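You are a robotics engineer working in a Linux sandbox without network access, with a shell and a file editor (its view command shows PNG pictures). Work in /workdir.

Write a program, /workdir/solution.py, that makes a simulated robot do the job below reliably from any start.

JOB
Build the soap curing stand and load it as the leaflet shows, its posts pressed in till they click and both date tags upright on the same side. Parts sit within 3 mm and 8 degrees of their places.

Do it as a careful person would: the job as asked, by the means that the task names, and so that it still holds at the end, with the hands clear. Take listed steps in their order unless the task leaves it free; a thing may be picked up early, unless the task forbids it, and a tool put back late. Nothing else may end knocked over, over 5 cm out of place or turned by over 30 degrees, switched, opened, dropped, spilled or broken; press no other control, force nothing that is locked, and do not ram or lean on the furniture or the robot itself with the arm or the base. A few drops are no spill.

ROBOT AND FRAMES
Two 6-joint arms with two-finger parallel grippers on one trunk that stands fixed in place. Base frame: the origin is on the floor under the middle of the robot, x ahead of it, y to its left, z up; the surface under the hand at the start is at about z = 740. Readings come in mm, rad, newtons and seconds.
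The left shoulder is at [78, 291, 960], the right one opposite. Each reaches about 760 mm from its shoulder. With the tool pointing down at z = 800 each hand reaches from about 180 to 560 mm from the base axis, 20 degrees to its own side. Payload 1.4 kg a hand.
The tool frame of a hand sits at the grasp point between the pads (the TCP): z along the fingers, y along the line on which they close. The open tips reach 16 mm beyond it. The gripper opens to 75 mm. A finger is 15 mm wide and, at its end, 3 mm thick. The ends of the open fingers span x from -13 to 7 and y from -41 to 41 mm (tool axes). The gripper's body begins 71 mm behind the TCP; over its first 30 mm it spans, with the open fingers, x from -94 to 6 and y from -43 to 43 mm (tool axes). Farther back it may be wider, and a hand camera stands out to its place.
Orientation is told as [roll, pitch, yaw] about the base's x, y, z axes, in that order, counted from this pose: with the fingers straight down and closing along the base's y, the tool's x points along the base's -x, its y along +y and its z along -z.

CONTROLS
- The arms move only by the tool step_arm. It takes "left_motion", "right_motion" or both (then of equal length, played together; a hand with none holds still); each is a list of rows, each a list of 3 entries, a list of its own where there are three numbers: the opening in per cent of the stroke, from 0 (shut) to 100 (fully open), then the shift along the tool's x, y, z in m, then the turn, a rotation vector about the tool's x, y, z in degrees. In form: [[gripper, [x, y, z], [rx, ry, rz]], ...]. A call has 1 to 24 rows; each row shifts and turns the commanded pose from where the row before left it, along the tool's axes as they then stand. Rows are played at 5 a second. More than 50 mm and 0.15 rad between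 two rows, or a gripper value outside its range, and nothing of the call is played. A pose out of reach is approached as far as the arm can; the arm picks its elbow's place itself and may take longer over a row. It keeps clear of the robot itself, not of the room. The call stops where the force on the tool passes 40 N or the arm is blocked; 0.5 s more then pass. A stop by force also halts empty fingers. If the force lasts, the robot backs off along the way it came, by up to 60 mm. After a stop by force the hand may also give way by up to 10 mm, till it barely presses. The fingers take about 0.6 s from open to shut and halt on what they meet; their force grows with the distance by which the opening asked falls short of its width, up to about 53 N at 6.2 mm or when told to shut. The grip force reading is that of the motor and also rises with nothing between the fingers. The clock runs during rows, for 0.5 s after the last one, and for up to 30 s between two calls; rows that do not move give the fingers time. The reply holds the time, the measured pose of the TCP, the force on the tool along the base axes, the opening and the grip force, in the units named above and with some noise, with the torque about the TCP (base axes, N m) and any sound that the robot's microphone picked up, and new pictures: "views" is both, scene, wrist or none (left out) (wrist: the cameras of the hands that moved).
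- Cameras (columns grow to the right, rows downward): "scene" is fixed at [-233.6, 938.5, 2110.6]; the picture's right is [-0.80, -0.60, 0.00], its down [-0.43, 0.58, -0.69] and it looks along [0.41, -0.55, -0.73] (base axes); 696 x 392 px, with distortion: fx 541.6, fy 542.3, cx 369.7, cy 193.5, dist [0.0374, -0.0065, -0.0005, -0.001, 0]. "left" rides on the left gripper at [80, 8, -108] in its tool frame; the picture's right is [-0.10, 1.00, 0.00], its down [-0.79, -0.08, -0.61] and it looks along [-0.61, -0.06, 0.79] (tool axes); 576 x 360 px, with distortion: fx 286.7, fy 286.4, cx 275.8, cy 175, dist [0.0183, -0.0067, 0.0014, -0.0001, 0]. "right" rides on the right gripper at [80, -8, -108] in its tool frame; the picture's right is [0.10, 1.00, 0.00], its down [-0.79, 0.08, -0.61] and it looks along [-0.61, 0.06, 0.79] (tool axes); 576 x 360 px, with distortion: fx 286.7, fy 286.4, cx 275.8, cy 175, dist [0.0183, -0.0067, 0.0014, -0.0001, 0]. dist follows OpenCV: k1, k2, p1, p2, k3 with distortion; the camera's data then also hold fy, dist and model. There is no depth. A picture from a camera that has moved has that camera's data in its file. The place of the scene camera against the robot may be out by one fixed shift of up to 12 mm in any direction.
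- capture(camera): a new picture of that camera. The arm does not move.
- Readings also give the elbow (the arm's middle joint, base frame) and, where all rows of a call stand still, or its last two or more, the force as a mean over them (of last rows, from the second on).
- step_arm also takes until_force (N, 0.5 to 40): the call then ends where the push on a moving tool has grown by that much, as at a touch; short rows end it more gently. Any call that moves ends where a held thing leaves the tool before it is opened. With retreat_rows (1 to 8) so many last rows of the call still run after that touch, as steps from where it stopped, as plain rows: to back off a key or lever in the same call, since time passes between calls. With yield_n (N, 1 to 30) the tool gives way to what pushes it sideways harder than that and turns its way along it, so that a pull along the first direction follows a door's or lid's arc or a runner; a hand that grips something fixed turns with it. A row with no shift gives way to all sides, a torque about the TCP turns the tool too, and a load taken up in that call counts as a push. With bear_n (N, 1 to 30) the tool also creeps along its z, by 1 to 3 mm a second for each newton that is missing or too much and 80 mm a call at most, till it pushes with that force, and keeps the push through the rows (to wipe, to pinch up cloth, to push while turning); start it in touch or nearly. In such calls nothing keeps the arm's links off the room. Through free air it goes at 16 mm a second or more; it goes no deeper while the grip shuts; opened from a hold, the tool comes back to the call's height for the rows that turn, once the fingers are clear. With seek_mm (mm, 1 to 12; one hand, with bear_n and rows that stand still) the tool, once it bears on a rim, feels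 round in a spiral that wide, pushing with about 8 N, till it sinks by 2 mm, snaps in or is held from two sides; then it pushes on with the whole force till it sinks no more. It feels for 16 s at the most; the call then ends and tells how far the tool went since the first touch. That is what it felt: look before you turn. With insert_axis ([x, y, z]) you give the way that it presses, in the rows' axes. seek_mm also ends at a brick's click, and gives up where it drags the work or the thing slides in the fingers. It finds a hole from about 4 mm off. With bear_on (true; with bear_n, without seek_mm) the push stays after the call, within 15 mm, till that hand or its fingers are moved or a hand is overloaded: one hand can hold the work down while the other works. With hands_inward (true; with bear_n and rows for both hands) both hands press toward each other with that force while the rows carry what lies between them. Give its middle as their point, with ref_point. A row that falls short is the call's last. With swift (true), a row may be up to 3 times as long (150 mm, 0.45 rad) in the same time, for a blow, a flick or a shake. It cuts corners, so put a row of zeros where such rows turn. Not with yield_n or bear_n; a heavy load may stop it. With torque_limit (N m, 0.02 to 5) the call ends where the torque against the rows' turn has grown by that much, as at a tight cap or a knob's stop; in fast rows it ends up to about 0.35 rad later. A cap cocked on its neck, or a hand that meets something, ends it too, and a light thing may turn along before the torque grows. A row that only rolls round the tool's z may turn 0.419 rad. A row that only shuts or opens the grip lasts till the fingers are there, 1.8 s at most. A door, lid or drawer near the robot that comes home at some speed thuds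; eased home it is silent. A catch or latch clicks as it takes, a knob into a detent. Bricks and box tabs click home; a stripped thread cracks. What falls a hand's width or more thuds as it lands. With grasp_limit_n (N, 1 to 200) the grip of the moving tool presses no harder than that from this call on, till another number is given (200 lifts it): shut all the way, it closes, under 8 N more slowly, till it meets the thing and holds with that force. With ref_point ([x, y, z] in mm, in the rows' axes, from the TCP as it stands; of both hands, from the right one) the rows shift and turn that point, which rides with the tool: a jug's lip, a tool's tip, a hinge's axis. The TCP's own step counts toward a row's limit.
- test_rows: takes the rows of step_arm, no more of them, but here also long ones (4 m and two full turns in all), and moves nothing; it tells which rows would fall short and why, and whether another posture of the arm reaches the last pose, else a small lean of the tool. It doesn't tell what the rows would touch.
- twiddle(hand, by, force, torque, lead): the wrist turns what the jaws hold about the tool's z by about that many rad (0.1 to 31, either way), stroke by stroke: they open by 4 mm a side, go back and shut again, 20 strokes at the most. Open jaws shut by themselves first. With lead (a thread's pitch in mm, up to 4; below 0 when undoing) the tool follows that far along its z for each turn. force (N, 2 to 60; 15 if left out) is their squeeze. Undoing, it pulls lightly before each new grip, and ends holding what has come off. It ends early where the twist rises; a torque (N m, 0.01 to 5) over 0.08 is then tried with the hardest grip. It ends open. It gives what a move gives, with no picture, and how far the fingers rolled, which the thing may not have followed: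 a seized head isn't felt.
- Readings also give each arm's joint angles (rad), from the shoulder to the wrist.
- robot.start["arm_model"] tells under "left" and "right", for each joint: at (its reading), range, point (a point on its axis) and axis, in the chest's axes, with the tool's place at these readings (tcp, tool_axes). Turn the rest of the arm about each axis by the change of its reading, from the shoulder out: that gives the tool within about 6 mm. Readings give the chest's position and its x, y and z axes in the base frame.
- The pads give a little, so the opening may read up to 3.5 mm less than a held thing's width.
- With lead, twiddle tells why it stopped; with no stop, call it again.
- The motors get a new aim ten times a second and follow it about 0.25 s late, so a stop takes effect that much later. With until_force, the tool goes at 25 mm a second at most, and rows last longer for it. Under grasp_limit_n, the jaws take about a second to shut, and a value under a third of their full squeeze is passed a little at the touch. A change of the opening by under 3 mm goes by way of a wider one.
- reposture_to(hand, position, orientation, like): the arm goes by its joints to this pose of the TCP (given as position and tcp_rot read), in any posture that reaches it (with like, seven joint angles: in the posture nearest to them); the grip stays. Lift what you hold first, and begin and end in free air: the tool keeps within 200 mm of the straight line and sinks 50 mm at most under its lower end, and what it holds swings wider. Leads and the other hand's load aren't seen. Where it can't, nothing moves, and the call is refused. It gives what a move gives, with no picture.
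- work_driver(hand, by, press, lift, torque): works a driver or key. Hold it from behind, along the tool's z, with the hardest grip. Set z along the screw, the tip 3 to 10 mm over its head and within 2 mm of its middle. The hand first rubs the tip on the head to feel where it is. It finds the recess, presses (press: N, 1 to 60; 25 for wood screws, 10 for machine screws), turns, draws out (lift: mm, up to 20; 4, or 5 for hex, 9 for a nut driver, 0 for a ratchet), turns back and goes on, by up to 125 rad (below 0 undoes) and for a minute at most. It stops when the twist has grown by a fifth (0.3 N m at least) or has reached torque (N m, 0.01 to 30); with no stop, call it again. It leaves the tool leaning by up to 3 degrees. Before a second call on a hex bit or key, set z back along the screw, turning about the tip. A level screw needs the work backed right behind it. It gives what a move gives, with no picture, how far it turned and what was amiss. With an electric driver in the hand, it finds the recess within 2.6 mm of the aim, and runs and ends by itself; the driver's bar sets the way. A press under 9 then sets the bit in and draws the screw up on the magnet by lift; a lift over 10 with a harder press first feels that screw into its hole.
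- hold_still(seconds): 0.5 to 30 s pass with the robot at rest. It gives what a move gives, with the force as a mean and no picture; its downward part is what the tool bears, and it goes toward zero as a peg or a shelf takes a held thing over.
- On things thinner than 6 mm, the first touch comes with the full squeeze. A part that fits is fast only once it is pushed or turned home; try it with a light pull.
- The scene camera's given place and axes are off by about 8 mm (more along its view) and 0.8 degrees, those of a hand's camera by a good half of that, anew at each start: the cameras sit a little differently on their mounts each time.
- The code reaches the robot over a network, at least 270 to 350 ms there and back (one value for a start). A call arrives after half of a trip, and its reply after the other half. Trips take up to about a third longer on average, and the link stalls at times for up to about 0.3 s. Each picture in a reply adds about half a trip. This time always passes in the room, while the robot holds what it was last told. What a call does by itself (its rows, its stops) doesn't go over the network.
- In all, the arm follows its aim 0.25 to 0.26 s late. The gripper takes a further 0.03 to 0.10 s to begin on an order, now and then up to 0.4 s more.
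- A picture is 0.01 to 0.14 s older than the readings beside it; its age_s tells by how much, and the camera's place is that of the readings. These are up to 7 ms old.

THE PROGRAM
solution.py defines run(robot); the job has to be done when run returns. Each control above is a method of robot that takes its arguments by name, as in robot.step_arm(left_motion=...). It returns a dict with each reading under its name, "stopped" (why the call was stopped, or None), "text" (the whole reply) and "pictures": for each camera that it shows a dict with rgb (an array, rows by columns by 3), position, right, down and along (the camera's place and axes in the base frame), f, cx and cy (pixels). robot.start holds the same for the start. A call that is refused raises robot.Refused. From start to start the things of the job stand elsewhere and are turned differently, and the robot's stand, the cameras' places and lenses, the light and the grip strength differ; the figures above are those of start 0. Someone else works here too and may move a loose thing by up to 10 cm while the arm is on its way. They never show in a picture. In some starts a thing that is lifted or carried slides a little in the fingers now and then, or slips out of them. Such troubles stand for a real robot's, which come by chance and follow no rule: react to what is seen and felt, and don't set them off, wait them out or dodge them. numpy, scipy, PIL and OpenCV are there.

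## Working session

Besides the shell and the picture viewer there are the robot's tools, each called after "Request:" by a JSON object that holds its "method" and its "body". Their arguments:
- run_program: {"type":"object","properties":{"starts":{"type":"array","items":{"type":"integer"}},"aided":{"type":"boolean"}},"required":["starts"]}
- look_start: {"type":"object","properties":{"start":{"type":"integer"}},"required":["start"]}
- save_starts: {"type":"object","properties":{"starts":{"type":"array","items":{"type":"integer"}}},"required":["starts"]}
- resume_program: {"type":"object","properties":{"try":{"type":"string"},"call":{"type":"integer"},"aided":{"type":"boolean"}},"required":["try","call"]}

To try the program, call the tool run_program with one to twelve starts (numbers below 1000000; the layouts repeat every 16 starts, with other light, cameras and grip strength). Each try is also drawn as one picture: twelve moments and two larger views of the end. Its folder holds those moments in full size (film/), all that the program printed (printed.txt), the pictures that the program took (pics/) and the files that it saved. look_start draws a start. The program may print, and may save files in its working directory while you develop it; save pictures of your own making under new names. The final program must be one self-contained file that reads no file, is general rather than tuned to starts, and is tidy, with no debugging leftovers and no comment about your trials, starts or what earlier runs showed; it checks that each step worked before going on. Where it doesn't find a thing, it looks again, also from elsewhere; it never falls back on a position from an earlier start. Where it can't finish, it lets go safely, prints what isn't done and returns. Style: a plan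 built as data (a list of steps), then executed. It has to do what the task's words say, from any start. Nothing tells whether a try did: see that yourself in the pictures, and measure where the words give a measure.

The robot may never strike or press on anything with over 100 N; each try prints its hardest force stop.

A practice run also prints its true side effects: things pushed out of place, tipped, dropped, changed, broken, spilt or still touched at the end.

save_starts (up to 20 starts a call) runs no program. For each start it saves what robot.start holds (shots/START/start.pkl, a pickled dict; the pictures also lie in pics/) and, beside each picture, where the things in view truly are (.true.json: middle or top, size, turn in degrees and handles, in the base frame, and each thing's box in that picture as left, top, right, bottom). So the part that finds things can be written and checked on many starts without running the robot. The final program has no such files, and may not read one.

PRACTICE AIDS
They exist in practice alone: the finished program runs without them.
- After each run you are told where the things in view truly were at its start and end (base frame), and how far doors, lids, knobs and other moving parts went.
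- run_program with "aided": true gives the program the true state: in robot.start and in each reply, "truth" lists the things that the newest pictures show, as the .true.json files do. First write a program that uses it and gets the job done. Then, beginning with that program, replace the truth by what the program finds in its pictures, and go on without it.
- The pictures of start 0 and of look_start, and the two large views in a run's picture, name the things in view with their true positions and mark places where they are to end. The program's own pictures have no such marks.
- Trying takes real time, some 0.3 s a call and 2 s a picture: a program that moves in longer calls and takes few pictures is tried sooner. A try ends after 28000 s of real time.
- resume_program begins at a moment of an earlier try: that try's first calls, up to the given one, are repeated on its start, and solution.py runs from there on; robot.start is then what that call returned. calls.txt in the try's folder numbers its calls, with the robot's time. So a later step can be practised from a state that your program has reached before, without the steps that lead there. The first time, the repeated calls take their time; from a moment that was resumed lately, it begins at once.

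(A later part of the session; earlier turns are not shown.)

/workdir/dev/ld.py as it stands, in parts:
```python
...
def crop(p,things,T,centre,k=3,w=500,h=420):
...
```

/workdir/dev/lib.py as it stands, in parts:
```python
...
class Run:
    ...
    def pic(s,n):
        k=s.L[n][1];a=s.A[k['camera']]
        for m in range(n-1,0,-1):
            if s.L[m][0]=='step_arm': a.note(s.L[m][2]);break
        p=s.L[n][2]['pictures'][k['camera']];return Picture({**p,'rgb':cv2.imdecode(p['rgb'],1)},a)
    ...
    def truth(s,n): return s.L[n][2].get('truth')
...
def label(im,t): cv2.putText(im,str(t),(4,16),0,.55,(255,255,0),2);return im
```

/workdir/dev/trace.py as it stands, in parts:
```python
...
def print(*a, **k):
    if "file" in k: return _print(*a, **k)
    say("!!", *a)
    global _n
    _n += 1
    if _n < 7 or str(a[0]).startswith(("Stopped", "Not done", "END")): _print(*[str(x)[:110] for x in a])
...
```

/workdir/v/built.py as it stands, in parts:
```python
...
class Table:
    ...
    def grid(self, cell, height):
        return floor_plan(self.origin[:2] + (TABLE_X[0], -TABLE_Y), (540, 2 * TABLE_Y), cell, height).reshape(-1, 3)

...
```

```bash
cd /workdir/dev && cat > t33.py <<'E'
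from ld import *
R=Run('032_start115');ims=[]
for n in (461,466,472,476,480,482):
    p=R.pic(n)
    tr=R.truth(n)
    print(n,[(u['name'],u['centre'],u['tilt'],u['yaw']) for u in tr if 'tag' in u['name'] or 'deck' in u['name'] or (('soap' in u['name']) and abs(u['centre'][1]+77)<45 and u['centre'][2]>860)])
    ims.append(label(crop(p,[],[],np.array([588,-78,880.]),3,560,440),n))
grid(ims,3)
E
timeout 200 python t33.py
```

```text
461 [('upper deck', [553.0, -78.0, 875.0], 0, 89.0), ('fresh rose soap', [553.0, -114.0, 879.0], 0, 89.0), ('fresh honey soap', [554.0, -41.0, 879.0], 0, 89.0), ('blue date tag', [587.0, -78.0, 784.0], 6, 89.0), ('orange date tag', [573.0, -76.0, 938.0], 9, 89.0)]
466 [('upper deck', [553.0, -78.0, 875.0], 0, 89.0), ('fresh rose soap', [553.0, -114.0, 879.0], 0, 89.0), ('fresh honey soap', [554.0, -41.0, 879.0], 0, 89.0), ('blue date tag', [587.0, -78.0, 784.0], 6, 89.0), ('orange date tag', [583.0, -75.0, 906.0], 9, 89.0)]
472 [('upper deck', [553.0, -77.0, 875.0], 0, 89.0), ('fresh rose soap', [553.0, -113.0, 879.0], 0, 90.0), ('fresh honey soap', [554.0, -41.0, 879.0], 0, 89.0), ('blue date tag', [587.0, -77.0, 784.0], 6, 89.0), ('orange date tag', [587.0, -74.0, 885.0], 10, 89.0)]
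476 [('upper deck', [553.0, -77.0, 875.0], 0, 89.0), ('fresh rose soap', [551.0, -113.0, 879.0], 0, 90.0), ('fresh honey soap', [554.0, -40.0, 879.0], 0, 89.0), ('blue date tag', [587.0, -77.0, 784.0], 6, 89.0), ('orange date tag', [588.0, -78.0, 880.0], 20, 91.0)]
480 [('upper deck', [553.0, -77.0, 875.0], 0, 89.0), ('fresh rose soap', [551.0, -113.0, 879.0], 0, 90.0), ('fresh honey soap', [554.0, -40.0, 879.0], 0, 89.0), ('blue date tag', [587.0, -77.0, 784.0], 6, 89.0), ('orange date tag', [588.0, -78.0, 880.0], 20, 91.0)]
482 [('upper deck', [553.0, -77.0, 875.0], 0, 89.0), ('fresh rose soap', [551.0, -113.0, 879.0], 0, 90.0), ('fresh honey soap', [554.0, -40.0, 879.0], 0, 89.0), ('blue date tag', [587.0, -77.0, 784.0], 6, 89.0), ('orange date tag', [588.0, -78.0, 880.0], 20, 91.0)]
```

View /workdir/v/a.png

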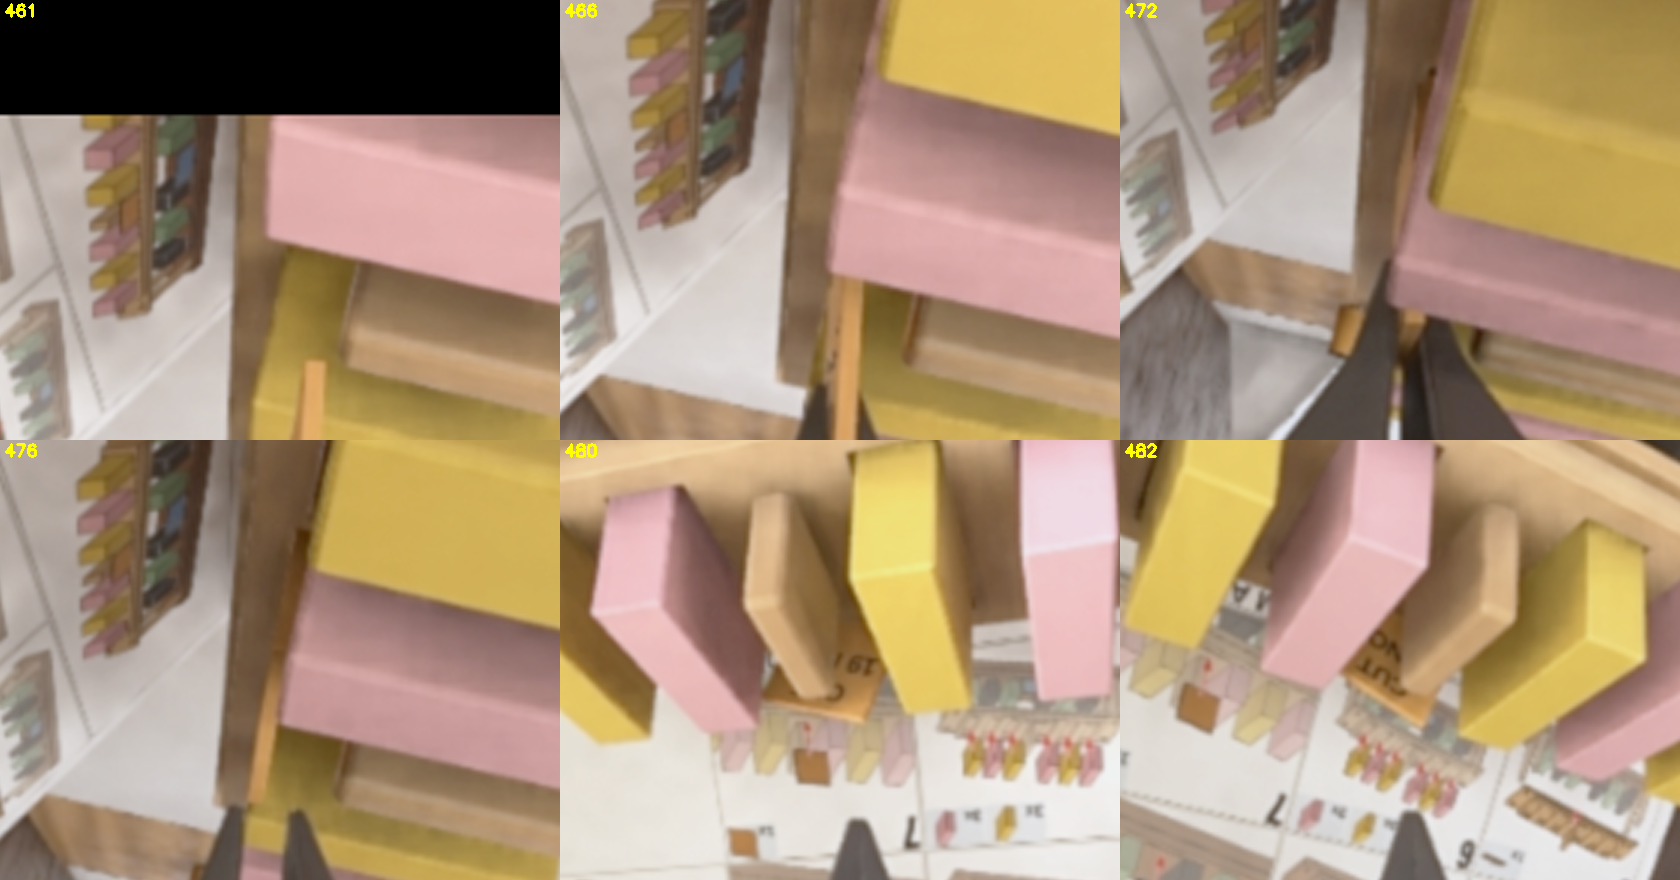

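```bash
cd /workdir && cat src/30_picture.py | sed -n 95,280p; cat dev/t26.py
```

```text
        around = cv2.morphologyEx(logs[..., 1], cv2.MORPH_CLOSE, np.ones((91, 91), np.uint8))
        dark = (around - logs[..., 1] > 0.42) & (logs[..., 1] < 4.65)
        return np.where(named <= CHARCOAL, dark, named)

    def labels(self, points):
        """The number of the named colour at each point, or UNSEEN."""
        pixels = self.project(points)
        seen = self.sees(points, pixels)
        columns, rows = pixels[seen].round().astype(int).T
        found = np.full(seen.shape, UNSEEN, np.int8)
        found[seen] = self.named[rows, columns]
        return found


def hidden(eye, points, boxes, inset=0.3):
    """Which points have one of the boxes between them and the eye."""
    found = np.zeros(len(points), bool)
    way = eye - points + 1e-9
    for centre, half in boxes:
        low, high = (centre - half + inset - points) / way, (centre + half - inset - points) / way
        enter, leave = np.minimum(low, high).max(1), np.maximum(low, high).min(1)
        found |= (leave > np.maximum(enter, 0)) & (enter < 1)
    return found


def behind(picture, points, things):
    """Which points the picture can't show for one of the things."""
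    found = np.zeros(len(points), bool)
    for thing in things:
        back = inverse(thing.pose)
        found |= hidden(carry(back, picture.pose[:3, 3]), carry(back, points), thing.shape.boxes)
    return found


def visible_edges(picture, thing, pose, others=()):
    """Points on the edges that the picture shows of a thing, their outward normals and kinds.

    Gripped charcoal shows its creases better than its outline. A gripped post's top is in the hand's shade.
    A gripped tag is seen on edge: only its corners tell how it hangs, so they count threefold.
    A gripped soap's edges are thinned out where they are seen end on.
    """
    edges, boxes, rounding = thing.shape
    if thing.kind == "post":
        pose = pose @ turn(Z, heading(carry(inverse(pose), picture.pose[:3, 3])))
    eye = carry(inverse(pose), picture.pose[:3, 3])
    way = unit(eye - edges[:, :3])
    facing = np.stack([(way * edges[:, 3:6]).sum(1), (way * edges[:, 6:9]).sum(1)])
    front, back = facing > 0
    corner = (thing.gripped and thing.kind == "tag") & (edges[:, 3] == 0) & (edges[:, 6] == 0)
    crease = (facing.min(0) > 0.12) & (corner | (thing.gripped and thing.colour == "charcoal"))
    shaded = (edges[:, 2] > POST_BODY / 2) & (thing.gripped and thing.kind == "post")
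    keep = np.where(edges[:, 9] == RIM, front, front != back) & ~shaded | crease
    if thing.gripped and thing.kind == "soap":
        keep &= np.arange(len(edges)) * 0.618 % 1 < 1.5 * norm(np.cross(way, np.cross(edges[:, 3:6], edges[:, 6:9])))
    keep = np.repeat(np.arange(len(edges)), keep * (1 + 2 * corner))
    edges, kinds = edges[keep], np.where(crease, CREASE, edges[:, 9])[keep]
    points = edges[:, :3]
    normals = unit(np.cross(np.cross(edges[:, 3:6], edges[:, 6:9]), points - eye))
    outward = edges[:, 6:9] + edges[:, 3:6] * (kinds != RIM)[:, None]
    normals *= np.sign((normals * outward).sum(1))[:, None]
    points = points + rounding * np.where((kinds == CREASE)[:, None], unit(outward), normals)
    keep = np.ones(len(points), bool)
    if len(boxes) > 1:
        keep = ~hidden(eye, points, boxes) & ((kinds == RIM) | ~hidden(2 * points - eye, points, boxes))
    points, normals, kinds = carry(pose, points[keep]), normals[keep] @ pose[:3, :3].T, kinds[keep]
    keep = picture.sees(points, picture.project(points)) & ~behind(picture, points, others)
    return points[keep], normals[keep], kinds[keep]


def edge_strength(rgb, thing, kinds):
    """How much the colours along lines across a thing's edges look like leaving it, at each step."""
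    logs = np.log(rgb + 6)
    if thing.kind in TRAY_TOP:
        like = logs[..., 0] - logs[..., 2] * (kinds == OUTLINE)[:, None]
        return 0.95 * (like[:, 2:-6] - like[:, 6:-2])
    away, light = unlike(logs, thing.colour), logs[..., 1]
    own = (2.5 - foreign(logs[:, :-8], thing) / 0.12).clip(0, 1)
    if thing.colour == "charcoal":
        away, own = away + 0.7 * light, own * ((4.8 - light[:, :-8]) / 0.2).clip(0, 1)
    rise = np.sqrt((away[:, 6:-2] - away[:, 2:-6]).clip(0) * (away[:, 8:] - away[:, :-8]).clip(0))
    shading = (abs(light[:, 2:-6] - light[:, 6:-2]) - 0.03).clip(0, 0.2)
    if thing.gripped:
        near, far = norm(logs[:, 6:-2] - logs[:, 2:-6]), norm(logs[:, 8:] - logs[:, :-8])
        crease = 1.5 * (2 * near - far) if thing.kind == "tag" else 0.9 * np.sqrt(near * far)
        rise = np.where((kinds == CREASE)[:, None], np.maximum(crease, rise * (thing.kind != "tag")),
                        np.maximum(0.5 * np.sqrt(near * far), rise + 0.01)) - 0.01
    before_wood = thing.kind == "post" or thing.kind == "tag" and thing.seat
    return own * (rise + shading * (0.5 if before_wood else 0.2))


def match_edges(picture, thing, pixels, across, kinds, reach):
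    """How far outward each edge lies from where it is expected (pixels), and how clear it is."""
    steps = np.arange(-reach - 2, reach + 2.01, 0.5)
    line = pixels[:, None] + across[:, None] * steps[:, None]
    along = across[:, None, ::-1] * [1.3, -1.3]
    rgb = sum(picture.colours(line + k * along) for k in (-1, 0, 1)) / 3
    drop = edge_strength(rgb, thing, kinds)
    slope = norm(rgb[:, 4:-2] - rgb[:, 2:-4])
    peak = (slope[:, 1:-1] >= slope[:, :-2]) & (slope[:, 1:-1] > slope[:, 2:])
    worth = peak * np.sqrt(drop.clip(0, 0.5)) * np.exp(-0.8 * (steps[4:-4] / reach) ** 2)
    best, rows = worth.argmax(1), np.arange(len(pixels))
    before, top, after = (slope[rows, best + k] for k in range(3))
    offset = steps[best + 4] + 0.25 * (before - after) / np.minimum(before - 2 * top + after, -1e-6)
    clear = np.clip((drop[rows, best] - 0.02) / 0.1, 0, 1) * (worth.max(1) > 0)
    return offset.clip(-reach, reach), clear


Fit = namedtuple("Fit", "pose support samples information")


def moved(pose, step):
    """A pose shifted and turned about its own origin, both along the base frame's axes."""
    return shift(pose[:3, 3] + step[:3]) @ twist(np.r_[0, 0, 0, step[3:]]) @ shift(-pose[:3, 3]) @ pose


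def step_between(start, end):
    return np.r_[end[:3, 3] - start[:3, 3], cv2.Rodrigues(end[:3, :3] @ start[:3, :3].T)[0].ravel()]


def spread(along, degrees, axes=np.eye(3)):
    """The information matrix of a pose known to so many mm and degrees along the given axes."""
    sigma = np.r_[np.broadcast_to(along, 3), np.radians(np.broadcast_to(degrees, 3))]
    both = np.kron(np.eye(2), axes)
    return both @ np.diag(sigma ** -2.0) @ both.T


def fit_edges(pictures, thing, start, prior, reaches, others=(), expected=None):
    """Moves the thing's model from start onto its edges in the pictures.

    prior holds it to the expected pose. Each of several pictures may be off by a pixel or
    two. support counts the edge samples that agree in the end.
    """
    pose, expected, size = start, start if expected is None else expected, 6 + 2 * len(pictures)
    stiffness, slips = np.eye(size) * (0.5 if len(pictures) > 1 else 1e6), np.zeros(size - 6)
    stiffness[:6, :6] = prior
    for reach in reaches:
        rows, offsets, weights = [np.zeros((0, size))], [[]], [[]]
        for k, picture in enumerate(pictures):
            points, normals, kinds = visible_edges(picture, thing, pose, others)
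            if len(points):
                across, own = (normals @ picture.pose[:3, :3])[:, :2], slice(2 * k, 2 * k + 2)
                scale = picture.focal[0] / picture.local(points)[:, 2] / norm(across)
                row = np.zeros((len(points), size))
                row[:, :6] = np.c_[normals, np.cross(points - pose[:3, 3], normals)] * scale[:, None]
                row[:, 6:][:, own] = unit(across)
                offset, clear = match_edges(picture, thing, picture.project(points) + slips[own], unit(across),
                                            kinds, reach)
                rows.append(row)
                offsets.append(offset)
                weights.append(clear)
        rows, offsets, weights = np.vstack(rows), np.concatenate(offsets), np.concatenate(weights)
        astray, step = np.r_[step_between(expected, pose), slips], np.zeros(size)
        for k in range(4):
            weighted = rows.T * (0.3 * weights / (1 + ((offsets - rows @ step) * (2 + k) / reach) ** 2))
            step = np.linalg.solve(weighted @ rows + stiffness, weighted @ offsets - stiffness @ astray)
        pose, slips = moved(pose, step[:6]), slips + step[6:]
    agreed = weights * np.exp(-0.5 * ((offsets - rows @ step) / max(0.6, 0.25 * reach)) ** 2)
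    return Fit(pose, agreed.sum(), len(agreed), (weighted @ rows)[:6, :6])


def share(fit):
    return fit.support / max(fit.samples, 12)


def merit(fit):
    return fit.support * share(fit)


def seen_twice(pictures, thing, others):
    """Whether two pictures or more show a good part of a thing's outline."""
    return sum(len(visible_edges(picture, thing, thing.pose, others)[0]) > 20 for picture in pictures) > 1


def filling(pictures, thing, others):
    """Which part of a thing, as far as the pictures show it, has its colour."""
    centre, half = thing.shape.boxes[0]
    points = carry(thing.pose, centre + half * np.array(list(itertools.product((-0.7, -0.25, 0.25, 0.7), repeat=3))))
    alike = []
    for picture in pictures:
        pixels = picture.project(points)
        logs = np.log(picture.colours(pixels[None])[0] + 6)
        like = (foreign(logs, thing) < 0.24) & (logs[:, 1] < (4.8 if thing.colour == "charcoal" else 9))
        alike += like[picture.sees(points, pixels) & ~behind(picture, points, others)].tolist()
    return np.mean(alike) if alike else 0.0


# replays every take_stock and reports seated things that become unseated or lost, with the truth
from p1 import *
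np.set_printoptions(precision=0)
tot=0
for d in sys.argv[1:]:
    R=Run(d)
    for x in R.S:
        if x[1]!='stock': continue
        n=x[0];ns=[]
        for m in range(n,max(0,n-9),-1):
            if R.L[m][0]=='capture':
                if any(y[0]==m and y[1]!='stock' and m!=n and not y[1].startswith(('move','mislay','search')) for y in R.S) or any(y[0]==m and m!=n and y[1]=='stock' for y in R.S): break
                ns.append(m)
        ns=ns[:3]
        J=job_at(R,n,'stock');sc=J.scene
        if len(sc.trays)<2: continue
        sc.pressed={t.seat for t in sc.things if t.seat};P=[R.pic(m) for m in ns]
        was={t:(t.seat,t.pose) for t in sc.things if t.seat};seen=sc.take_stock(P);tot+=sum(t in was for t in seen)
        for t,(s,M) in was.items():
            if not t.seat:
                u=min([u for m in ns for u in R.truth(m) or [] if t.kind in u['name']],key=lambda u:norm(np.array(u['centre'])-M[:3,3]),default=None)
                print(d,n,len(ns),t.name,'LOST' if t in sc.lost else 'unseated %.1f/%.1f'%apart(M,t.pose),'truth',u and (np.array(u['centre'])-M[:3,3],u['tilt']))
print('seen seated',tot)
```

```bash
cd /workdir && cat src/60_planner.py; cat src/90_plan.py
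```

```text
# -------------------------------------------------------------------------------- grasps

Grasp = namedtuple("Grasp", "pose width cost")
Move = namedtuple("Move", "cost thing arm grasp askew target seat")
BACK_OFF, RETREAT, LIFT = 58.0, 36.0, 26.0
REGRASP_COST, SWITCH_COST, ASKEW_COST = 3.5, 0.4, 0.09
# The cost of putting a post in with the hand between the camera and the hole.
BLIND_COST = 6.5
# Fingers that close askew to a soap by so many degrees turn it square to themselves.
ASKEW = np.array([0, -10, 10, -20, 20, -30, 30, -40, 40])
# Degrees by which a tag leans in its slot, how far it then stays above its place, and the cost.
TAG_TILTS = ((0, 0, 0), (4.5, 0, 0.3), (9, 5, 1.0), (12, 6.5, 2.0))
# The fingers pass the opening that is asked by so much when they let go.
OVERSHOOT = 7.0
# A nearly stretched arm is too unsteady for a grip that fills the whole stroke.
STEADY_ROOM = 14.0
# A thing set down with its middle more than so high above the mat may topple, which costs so much.
SHAKY = {"soap": (27, 0.7), "tag": (10, 8.0)}
# How far below its origin the foot of a thing is.
FOOT = {"soap": 25, "tag": 20, "post": 53, "deck": 0}
# The points of the hand that may be lowest, as balls in the tool frame. The first two are the fingertips' corners.
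HAND_CORNERS = np.array([(7.5, 0, 16, 0), (-7, 0, 16, 0), (-94, 0, -71, 8), (87, 0, -117, 23)])


def fan(closing, angles, width, cost, point, back):
    """Grasps that close along one axis of a thing and come at a point from several angles."""
    for angle in angles:
        approach = carry(turn(closing, angle), X if closing[2] else -Z)
        pose = shift(point - approach * back)
        pose[:3, :3] = np.c_[np.cross(closing, approach), closing, approach]
        yield Grasp(pose, width, cost)


def soap_grasps(closing, cost):
    """Grasps over the middle of a soap, just inside its skin and, for a far reach, at a corner."""
    for pose, width, _ in fan(closing, np.arange(0, 180, 7.5), 2 * SOAP_HALF @ closing, cost, 0 * Z, 0):
        approach = pose[:3, 2]
        skin = max(15, np.min(SOAP_HALF / (abs(approach) + 1e-6)) - 5)
        corner = np.sign(approach.round(1)) * (SOAP_HALF - 9)
        for back, more in ((13 * approach, 0), (skin * approach, 0.3), (corner + 16 * approach, 1.5)):
            yield Grasp(shift(-back) @ pose, width, cost + more)


def post_grasps(height):
    """Grasps of a post at a height above its middle. Those that keep its foot in view cost less."""
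    for grasp in fan(Y, np.arange(-52.5, 53, 7.5), 18, 0, height * Z, 2):
        x, _, z = carry(inverse(grasp.pose), -FOOT["post"] * Z)
        yield grasp._replace(cost=max(0, 18 - np.degrees(np.arctan2(80 - x, 108 + z))) / 8)


def low_grasps(closing, angles, width, point, depth):
    """Grasps of a thing that lies with its x axis upright. The lowest corner of the fingertips is depth below a point."""
    for grasp in fan(closing, angles, width, 1.2, 0 * Z, 0):
        down, tips = np.sign(grasp.pose[0, 2]) * X, carry(grasp.pose, HAND_CORNERS[:2, :3])
        yield grasp._replace(pose=shift(point + depth * down - tips[(tips @ down).argmax()]) @ grasp.pose)


GRASPS = {"soap": [*soap_grasps(X, 0.7), *soap_grasps(Y, 0), *soap_grasps(Z, 0.2)],
          "tag": [grasp for y in (-12, -6, 0, 6, 12) for grasp in fan(X, range(-45, 46, 5), 3, 0, 12 * Z + y * Y, 8)],
          "post": [*post_grasps(28), *post_grasps(12)],
          "deck": [grasp for side in (1, -1) for axis, most, width, cost in ((Y, 52.5, 10, 0), (X, 30, 50, 0.4))
                   for grasp in fan(side * axis, np.arange(-most, most + 1, 7.5), width, cost, HANDLE + 5 * Z, 5)]}
GRASPS["tag"] += [*low_grasps(Y, (-105, -90, -75, 75, 90, 105), 40, 0 * Z, 1.5),
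                  *low_grasps(Y, (-52, -45, -38, 38, 45, 52), 40, 8 * Z, 1.5),
                  *low_grasps(Z, (-15, 0, 15), 40, 0 * Z, 1.5), *low_grasps(-Z, (-15, 0, 15), 40, 0 * Z, 1.5)]
GRASPS["post"] += [grasp._replace(cost=cost) for height, depth, cost in ((16, 6.5, 1.2), (28, 3.5, 2.5), (-24, 5, 2.5))
                   for grasp in low_grasps(Y, np.outer((-1, 1), np.arange(37.5, 136, 7.5)).ravel(), 18, height * Z, depth)]
SYMMETRIES = {"soap": [np.eye(4)] + [turn(axis, 180) for axis in (X, Y, Z)], "tag": [np.eye(4), turn(Z, 180)],
              "post": [turn(Z, yaw) for yaw in range(0, 360, 10)], "deck": [np.eye(4)]}


def opening_for(width, askew):
    """An opening that just lets the fingers pass a thing, which may stand askew to them."""
    return min(STROKE, width + 10 + 1.3 * abs(askew))


def release_for(width):
    """An opening that just frees a thing."""
    return min(STROKE, width + (5 if width < 6 else 8))


def entries(kind, goal):
    """The poses in which a thing may be let go in its seat, and what they cost.

    A tag may be left leaning in the top of its slot, from where it drops home.
    """
    if kind != "tag":
        return [(goal, 0)]
    return [(goal @ shift(-10 * Z) @ turn(Y, side * tilt) @ shift((10 + rise) * Z), cost)
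            for tilt, rise, cost in TAG_TILTS for side in {1, -1 if tilt else 1}]


def cheapest(moves):
    return min(filter(None, moves), key=lambda move: move.cost, default=None)


def backed(tools, distance):
    """Tool poses moved back and up from grasps."""
    tools = tools.copy()
    tools[..., :3, 3] += distance * unit(Z - tools[..., :3, 2])
    return tools


def swung(pose, yaw):
    """A pose turned about the vertical through its origin."""
    return moved(pose, np.r_[0, 0, 0, 0, 0, np.radians(yaw)])


def approach_poses(tools, back=BACK_OFF):
    """Tool poses of grasps, and on the ways to them and up from them."""
    return np.stack([tools, backed(tools, back / 2), backed(tools, back), shift(LIFT * Z) @ tools])


class Choices:
    """What it costs each arm to take or leave a thing with each grasp, at several resting poses.

    Reach is worked out for all of them at once, the room round the hand only by check.
    """

    def __init__(self, arms, table, kind, poses, grasps):
        self.arms, self.kind, self.poses = arms, kind, np.array(poses)
        self.grasps = grasps
        self.copies = np.array(SYMMETRIES[kind])[:, None] @ np.array([grasp.pose for grasp in self.grasps])
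        self.costs = np.full((len(poses), len(arms)) + self.copies.shape[:2], np.inf, np.float32)
        self.checked = set()
        upward = np.einsum("pi,sgij->psgj", self.poses[:, 2, :3], self.copies[:, :, :3, :3])
        row, copy, grasp = np.nonzero((upward[..., 2] < -0.48) & (abs(upward[..., 1]) < 0.5))
        tools = self.poses[row] @ self.copies[copy, grasp]
        corners = HAND_CORNERS[:, :3] @ np.swapaxes(tools[:, :3, :3], 1, 2) + tools[:, None, :3, 3]
        tips_may_touch = (kind in ("tag", "post")) * np.array([5, 5, 0, 0])
        above = (corners[..., 2] - HAND_CORNERS[:, 3] - table.ground(corners) + tips_may_touch).min(1)
        lean = np.degrees(np.arctan2(-tools[:, 2, 0], -tools[:, 2, 2]))
        cost = np.array([each.cost for each in self.grasps])[grasp] + abs(lean - 18) / 90 + abs(tools[:, 2, 1]) + (abs(lean) > 56)
        for number, arm in enumerate(arms):
            room = arm.solve(tools)[1]
            self.costs[row, number, copy, grasp] = np.where((room > 0) & (above > 2),
                                                            cost + (1 - room / 30).clip(0) ** 2, np.inf)

    def check(self, row, obstacles, real=None, askew=0, leaving=False):
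        """Strikes out the grasps at one pose for which there is no room. real is the thing as it stands."""
        self.checked.add(row)
        itself = Obstacles([real or Thing(self.kind, "", self.poses[row])])
        widths = np.array([grasp.width for grasp in self.grasps])
        self.costs[row, ..., widths + bool(askew) * (10 + 0.7 * abs(askew)) > STROKE] = np.inf
        if askew:
            pads = (self.poses[row] @ self.copies @ (0, 0, 14, 1))[..., :3]
            self.costs[row, :, itself.gaps(pads) > -3] = np.inf
        for (arm, costs), width in itertools.product(zip(self.arms, self.costs[row]), set(widths)):
            some = np.isfinite(costs) & (widths == width)
            if some.any():
                joints, room = arm.solve(approach_poses(self.poses[row] @ self.copies[some],
                                                        RETREAT if leaving else BACK_OFF))
                balls = hand_balls(release_for(width) + OVERSHOOT if leaving else opening_for(width, askew))
                gap = obstacles.clearance(arm, joints.reshape(-1, 6), balls).reshape(room.shape).min(0)
                shut = obstacles.clearance(arm, joints[0], hand_balls(width))
                own = itself.clearance(arm, joints[:3].reshape(-1, 6), balls).reshape(3, -1).min(0)
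                steady = (room[0] > STEADY_ROOM) | (width < 65) | obstacles.grazing
                free = (room.min(0) > -3) & (np.minimum(gap, shut) > 2 * (not leaving)) & (own > 1.5)
                stretched = leaving * (0.7 - room.min(0) / 17).clip(0)
                costs[some] += np.where(free & steady, (1.5 - gap / 6).clip(0) + stretched, np.inf)

    def shun(self, failures):
        """Makes grasps dearer that are like those which have failed, given as arms and tool poses."""
        for arm, tool in failures:
            rows = np.nonzero(norm(self.poses[:, :3, 3] - tool[:3, 3]) < 60)[0]
            likeness = np.einsum("pij,sgjk,ik->psg", self.poses[rows, :3, :3], self.copies[..., :3, :3], tool[:3, :3])
            if arm in self.arms:
                self.costs[rows, self.arms.index(arm)] += 0.8 * np.exp(12 * (likeness - 3))

    def best(self):
        """Rows of poses by columns of arm and grasp, whichever way round the thing is taken."""
        return self.costs.min(2).reshape(len(self.poses), -1)

    def choice(self, row, column):
        """The arm, the grasp, and the symmetry by which it fits the pose."""
        number, grasp = divmod(column, len(self.grasps))
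        return self.arms[number], self.grasps[grasp], SYMMETRIES[self.kind][self.costs[row, number, :, grasp].argmin()]


class Planner:
    """Finds how to take one thing to a goal, if need be by setting it down on the way."""

    def __init__(self, arms, table, thing, others, grazing=False):
        self.table, self.thing = table, thing
        self.obstacles = Obstacles(others, table.fixtures + table.holders, grazing)
        self.holder = next((arm for arm in arms if arm.load is thing), None)
        self.askew = ASKEW if thing.kind == "soap" and not self.holder else ASKEW[:1]
        if self.holder:
            self.arms, self.grasps = [self.holder], [Grasp(inverse(self.holder.hold), self.holder.span, 0)]
            self.source = self.choices([thing.pose])
            self.source.costs[:], self.source.costs[0, 0, 0, 0], self.source.checked = np.inf, 0, {0}
        else:
            self.arms, self.grasps = arms, GRASPS[thing.kind]
            self.source = self.choices([swung(thing.pose, askew) for askew in self.askew])
            self.source.check(0, self.obstacles)

    def choices(self, poses):
        choices = Choices(self.arms, self.table, self.thing.kind, poses, self.grasps)
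        choices.shun(self.thing.failures)
        return choices

    def resting_poses(self, anyhow=False):
        """Poses in which the thing could be set down, on the freest spots of table and mat.

        With anyhow it is set down just as it is held, and left to topple.
        """
        table, thing = self.table, self.thing
        stances = STANCES[thing.kind][thing.kind == "post":]
        if anyhow:
            stance = shift(-thing.position) @ thing.pose
            stances = [(stance, 4 - carry(stance, surface_points(thing))[:, 2].min(), 360)]
        if thing.kind == "deck":
            spots = [thing.position] + [table.origin + (x, y, 0) for x in (-150, -138) for y in (-25, 0, 25)]
            return [level(np.r_[spot[:2], MAT_Z], yaw) for spot in spots for yaw in (0, 180)]
        grid = table.grid(15, MAT_Z + 14)
        raised_things = Obstacles(self.obstacles.things, table.holders + table.fixtures[2:])
        free = np.minimum(raised_things.gaps(grid, far=110.0), table.inside(grid, TABLE_X, TABLE_Y) + 10)
        distance = np.min([norm((grid - arm.chain.shoulder)[:, :2]) for arm in self.arms], 0)
        free[(abs(table.inside(grid, MAT_X, MAT_Y)) < 42) | (distance > 620) | (free < 40) | (grid[:, 0] < 270)] = 0
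        free[table.inside(grid, TABLE_X, TABLE_Y) < 70] = 0
        poses = []
        while free.max() > 0 and len(poses) < 1300:
            spot = grid[free.argmax()]
            free[norm(grid - spot) < 50] = 0
            for stance, height, _ in stances:
                poses += [level(np.r_[spot[:2], table.ground(spot) + height], yaw) @ stance
                          for yaw in range(0, 180 if thing.kind == "soap" else 360, 15)]
        return poses

    def check_stop(self, stops, row):
        """Strikes out a resting pose, or grasps at it, if other things are too near."""
        points = carry(stops.poses[row], surface_points(self.thing))
        points[:, 2] = np.maximum(points[:, 2], MAT_Z + 8)
        if self.obstacles.gaps(points).min() < 9:
            stops.costs[row] = np.inf
        stops.check(row, self.obstacles)

    def move_aside(self, places=(), anyhow=False):
        """The cheapest move that sets the thing down well away from some places, or None."""
        poses = [pose for pose in self.resting_poses(anyhow)
                 if all(norm(pose[:3, 3] - place) > 190 for place in places)]
        if not poses:
            return None
        stops = self.choices(poses)
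        extra = norm(stops.poses[:, :3, 3] - self.thing.position) / 400 + (abs(stops.poses[:, 2, 2]) < 0.5)
        while True:
            totals = stops.best() + self.source.best()[0] + extra[:, None]
            row, column = np.unravel_index(totals.argmin(), totals.shape)
            if not np.isfinite(totals.min()):
                return None
            if row in stops.checked:
                return self.joined(0, stops, row, column, totals.min())
            self.check_stop(stops, row)

    def drag_nearer(self):
        """A move that draws a soap or a fallen thing towards a shoulder, or at least into the open, or None.

        The shut fingertips bear on its top. A lying post would roll away.
        """
        thing, moves, upright = self.thing, [], abs(self.thing.pose[2, :3])
        if thing.kind != "soap" and thing.pose[2, 2] > 0.97 or thing.kind == "post" and upright[2] < 0.4:
            return None
        spots = carry(thing.pose, CORNERS * np.maximum(thing.shape.boxes[0][1] - 8 * (upright < upright.max()), 0))
        spots = np.unique(spots[spots[:, 2] > spots[:, 2].max() - 4].round(1), axis=0)
        turns = range(-60, 61, 15) if thing.kind == "soap" else range(-150, 181, 30)
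        for arm, turned, length in itertools.product(self.arms, turns, (35, 60)):
            facing = heading(thing.position - arm.chain.shoulder)
            way = carry(turn(Z, facing + turned), -length * X)
            swept = carry(thing.pose, surface_points(thing)) + np.linspace(way / 3, way + 25 * unit(way), 4)[:, None]
            swept[..., 2] = np.maximum(swept[..., 2], max(thing.position[2], MAT_Z) + 3)
            if self.obstacles.gaps(swept).min() < 4 or self.table.inside(swept, TABLE_X, TABLE_Y).min() < 10:
                continue
            tools = np.array([hand_pose(spot, facing + yaw, lean) @ shift(-FINGERTIP - Z) for spot in spots
                              for yaw in range(-45, 46, 15) for lean in (15, 30, 42, 51, 60)])
            poses = np.concatenate([approach_poses(tools)[:3], [shift(way * part) @ tools for part in (0.5, 1)]])
            joints, room = arm.solve(poses)
            gaps = self.obstacles.clearance(arm, joints.reshape(-1, 6), hand_balls(0)).reshape(room.shape).min(0)
            worth = np.minimum(gaps - 2, room.min(0)) + 2 * tools[:, 2, 2] ** 2
            if worth.max() > 0:
                grasp = Grasp(inverse(thing.pose) @ tools[worth.argmax()], 0, 0)
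                cost = -worth.max() - length * np.cos(np.radians(turned)) / 4
                moves.append(Move(cost, thing, arm, grasp, 0, shift(way) @ thing.pose, None))
        return cheapest(moves)

    def joined(self, first, stops, row, column, cost):
        arm, grasp, taken = self.source.choice(first, column)
        target = stops.poses[row] @ stops.choice(row, column)[2] @ inverse(taken)
        return Move(cost, self.thing, arm, grasp._replace(pose=taken @ grasp.pose), self.askew[first], target, None)

    def is_taken(self, goal):
        """Whether a loose thing lies where this one is to go."""
        loose = [other for other in self.obstacles.things if not other.seat and other.kind != "base"]
        return bool(loose) and Obstacles(loose).gaps(carry(goal, surface_points(self.thing))).min() < 1

    def move_to(self, seat, goal, active, direct):
        """The first move of the cheapest way to a seat whose pose is the goal, or None."""
        if self.is_taken(goal):
            return None
        moves = [(self.move_into(seat, pose, active, direct), cost) for pose, cost in entries(seat.kind, goal)]
        return cheapest(move._replace(cost=move.cost + cost) for move, cost in moves if move)

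    def move_into(self, seat, goal, active, direct):
        """The same for one pose in the seat. Stops on the way are checked only once they are chosen."""
        stops = self.choices([goal] + ([] if direct else self.resting_poses()))
        stops.check(0, self.obstacles, leaving=True)
        if seat.kind == "post":
            stops.costs[0] += BLIND_COST * ((goal @ stops.copies)[..., 2, 0] > 0.4)
        height, risk = SHAKY.get(self.thing.kind, (0, 0))
        tall = (stops.poses[:, 2, 3] > MAT_Z + height) * risk
        switch = np.repeat([SWITCH_COST * (arm is not active) for arm in self.arms], len(stops.grasps))
        costs = stops.best()
        while True:
            rest = np.r_[0, np.full(len(costs) - 1, np.inf)]
            for _ in range(0 if direct else 3):
                by_grasp = (costs + rest[:, None]).min(0)
                rest[1:] = (REGRASP_COST + tall + (costs + by_grasp).min(1))[1:]
            by_grasp = (costs + rest[:, None]).min(0)
            totals = self.source.best() + by_grasp + switch + ASKEW_COST * abs(self.askew)[:, None]
            first, column = np.unravel_index(totals.argmin(), totals.shape)
            if not np.isfinite(totals.min()):
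                return None
            if first not in self.source.checked:
                self.source.check(first, self.obstacles, self.thing, self.askew[first])
                continue
            rows = [(costs[:, column] + rest).argmin()]
            while rows[-1] and len(rows) < 5:
                rows.append((costs[:, (costs[rows[-1]] + by_grasp).argmin()] + rest).argmin())
            if stops.checked.issuperset(rows):
                move = self.joined(first, stops, rows[0], column, totals.min())
                return move._replace(seat=None if rows[0] else seat)
            for row in set(rows) - stops.checked:
                self.check_stop(stops, row)
                costs[row] = stops.costs[row].min(1).ravel()


# ------------------------------------------------------------------------------ the plan

Step = namedtuple("Step", "title seats")


def pockets(tray, *colours):
    """A tray's six pockets from left to right, as seen from the side with the slot."""
    height = TRAY_TOP[tray] - POCKET_DEPTH + SOAP_HALF[2]
    return [Seat("soap", colour, tray, (0, y, height)) for colour, y in zip(colours, POCKETS_Y)]


def slot(tray, colour):
    return [Seat("tag", colour, tray, (SLOT_X, 0, TRAY_TOP[tray] - SLOT_DEPTH + TAG_HALF[2]))]


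PLAN = [
    Step("stand the lower soaps in the base",
         pockets("base", "charcoal", "clay", "charcoal", "clay", "charcoal", "clay")),
    Step("put the blue tag into the base", slot("base", "blue")),
    Step("press the four posts in till they click",
         [Seat("post", "wood", "base", (x, y, PLATE_TOP["base"] + POST_BODY / 2)) for x, y in HOLES.values()]),
    Step("set the deck on the posts, its slot above that of the base",
         [Seat("deck", "wood", "base", (0, 0, PLATE_TOP["base"] + POST_BODY))]),
    Step("stand the upper soaps in the deck",
         pockets("deck", "rose", "honey", "rose", "honey", "rose", "honey")),
    Step("put the orange tag into the deck", slot("deck", "orange")),
]


def run(robot):
    job = Job(robot, PLAN)
    try:
        if not job.insist(job.survey):
            raise Hopeless("the table could not be surveyed")
        for count in range(len(PLAN)):
            job.work_off(PLAN[:count + 1])
    except Hopeless as reason:
        print(f"Stopped: {reason}")
        print("Not done:", "; ".join(step.title for step in PLAN if job.open_seats(step)))
    job.insist(job.withdraw)
```

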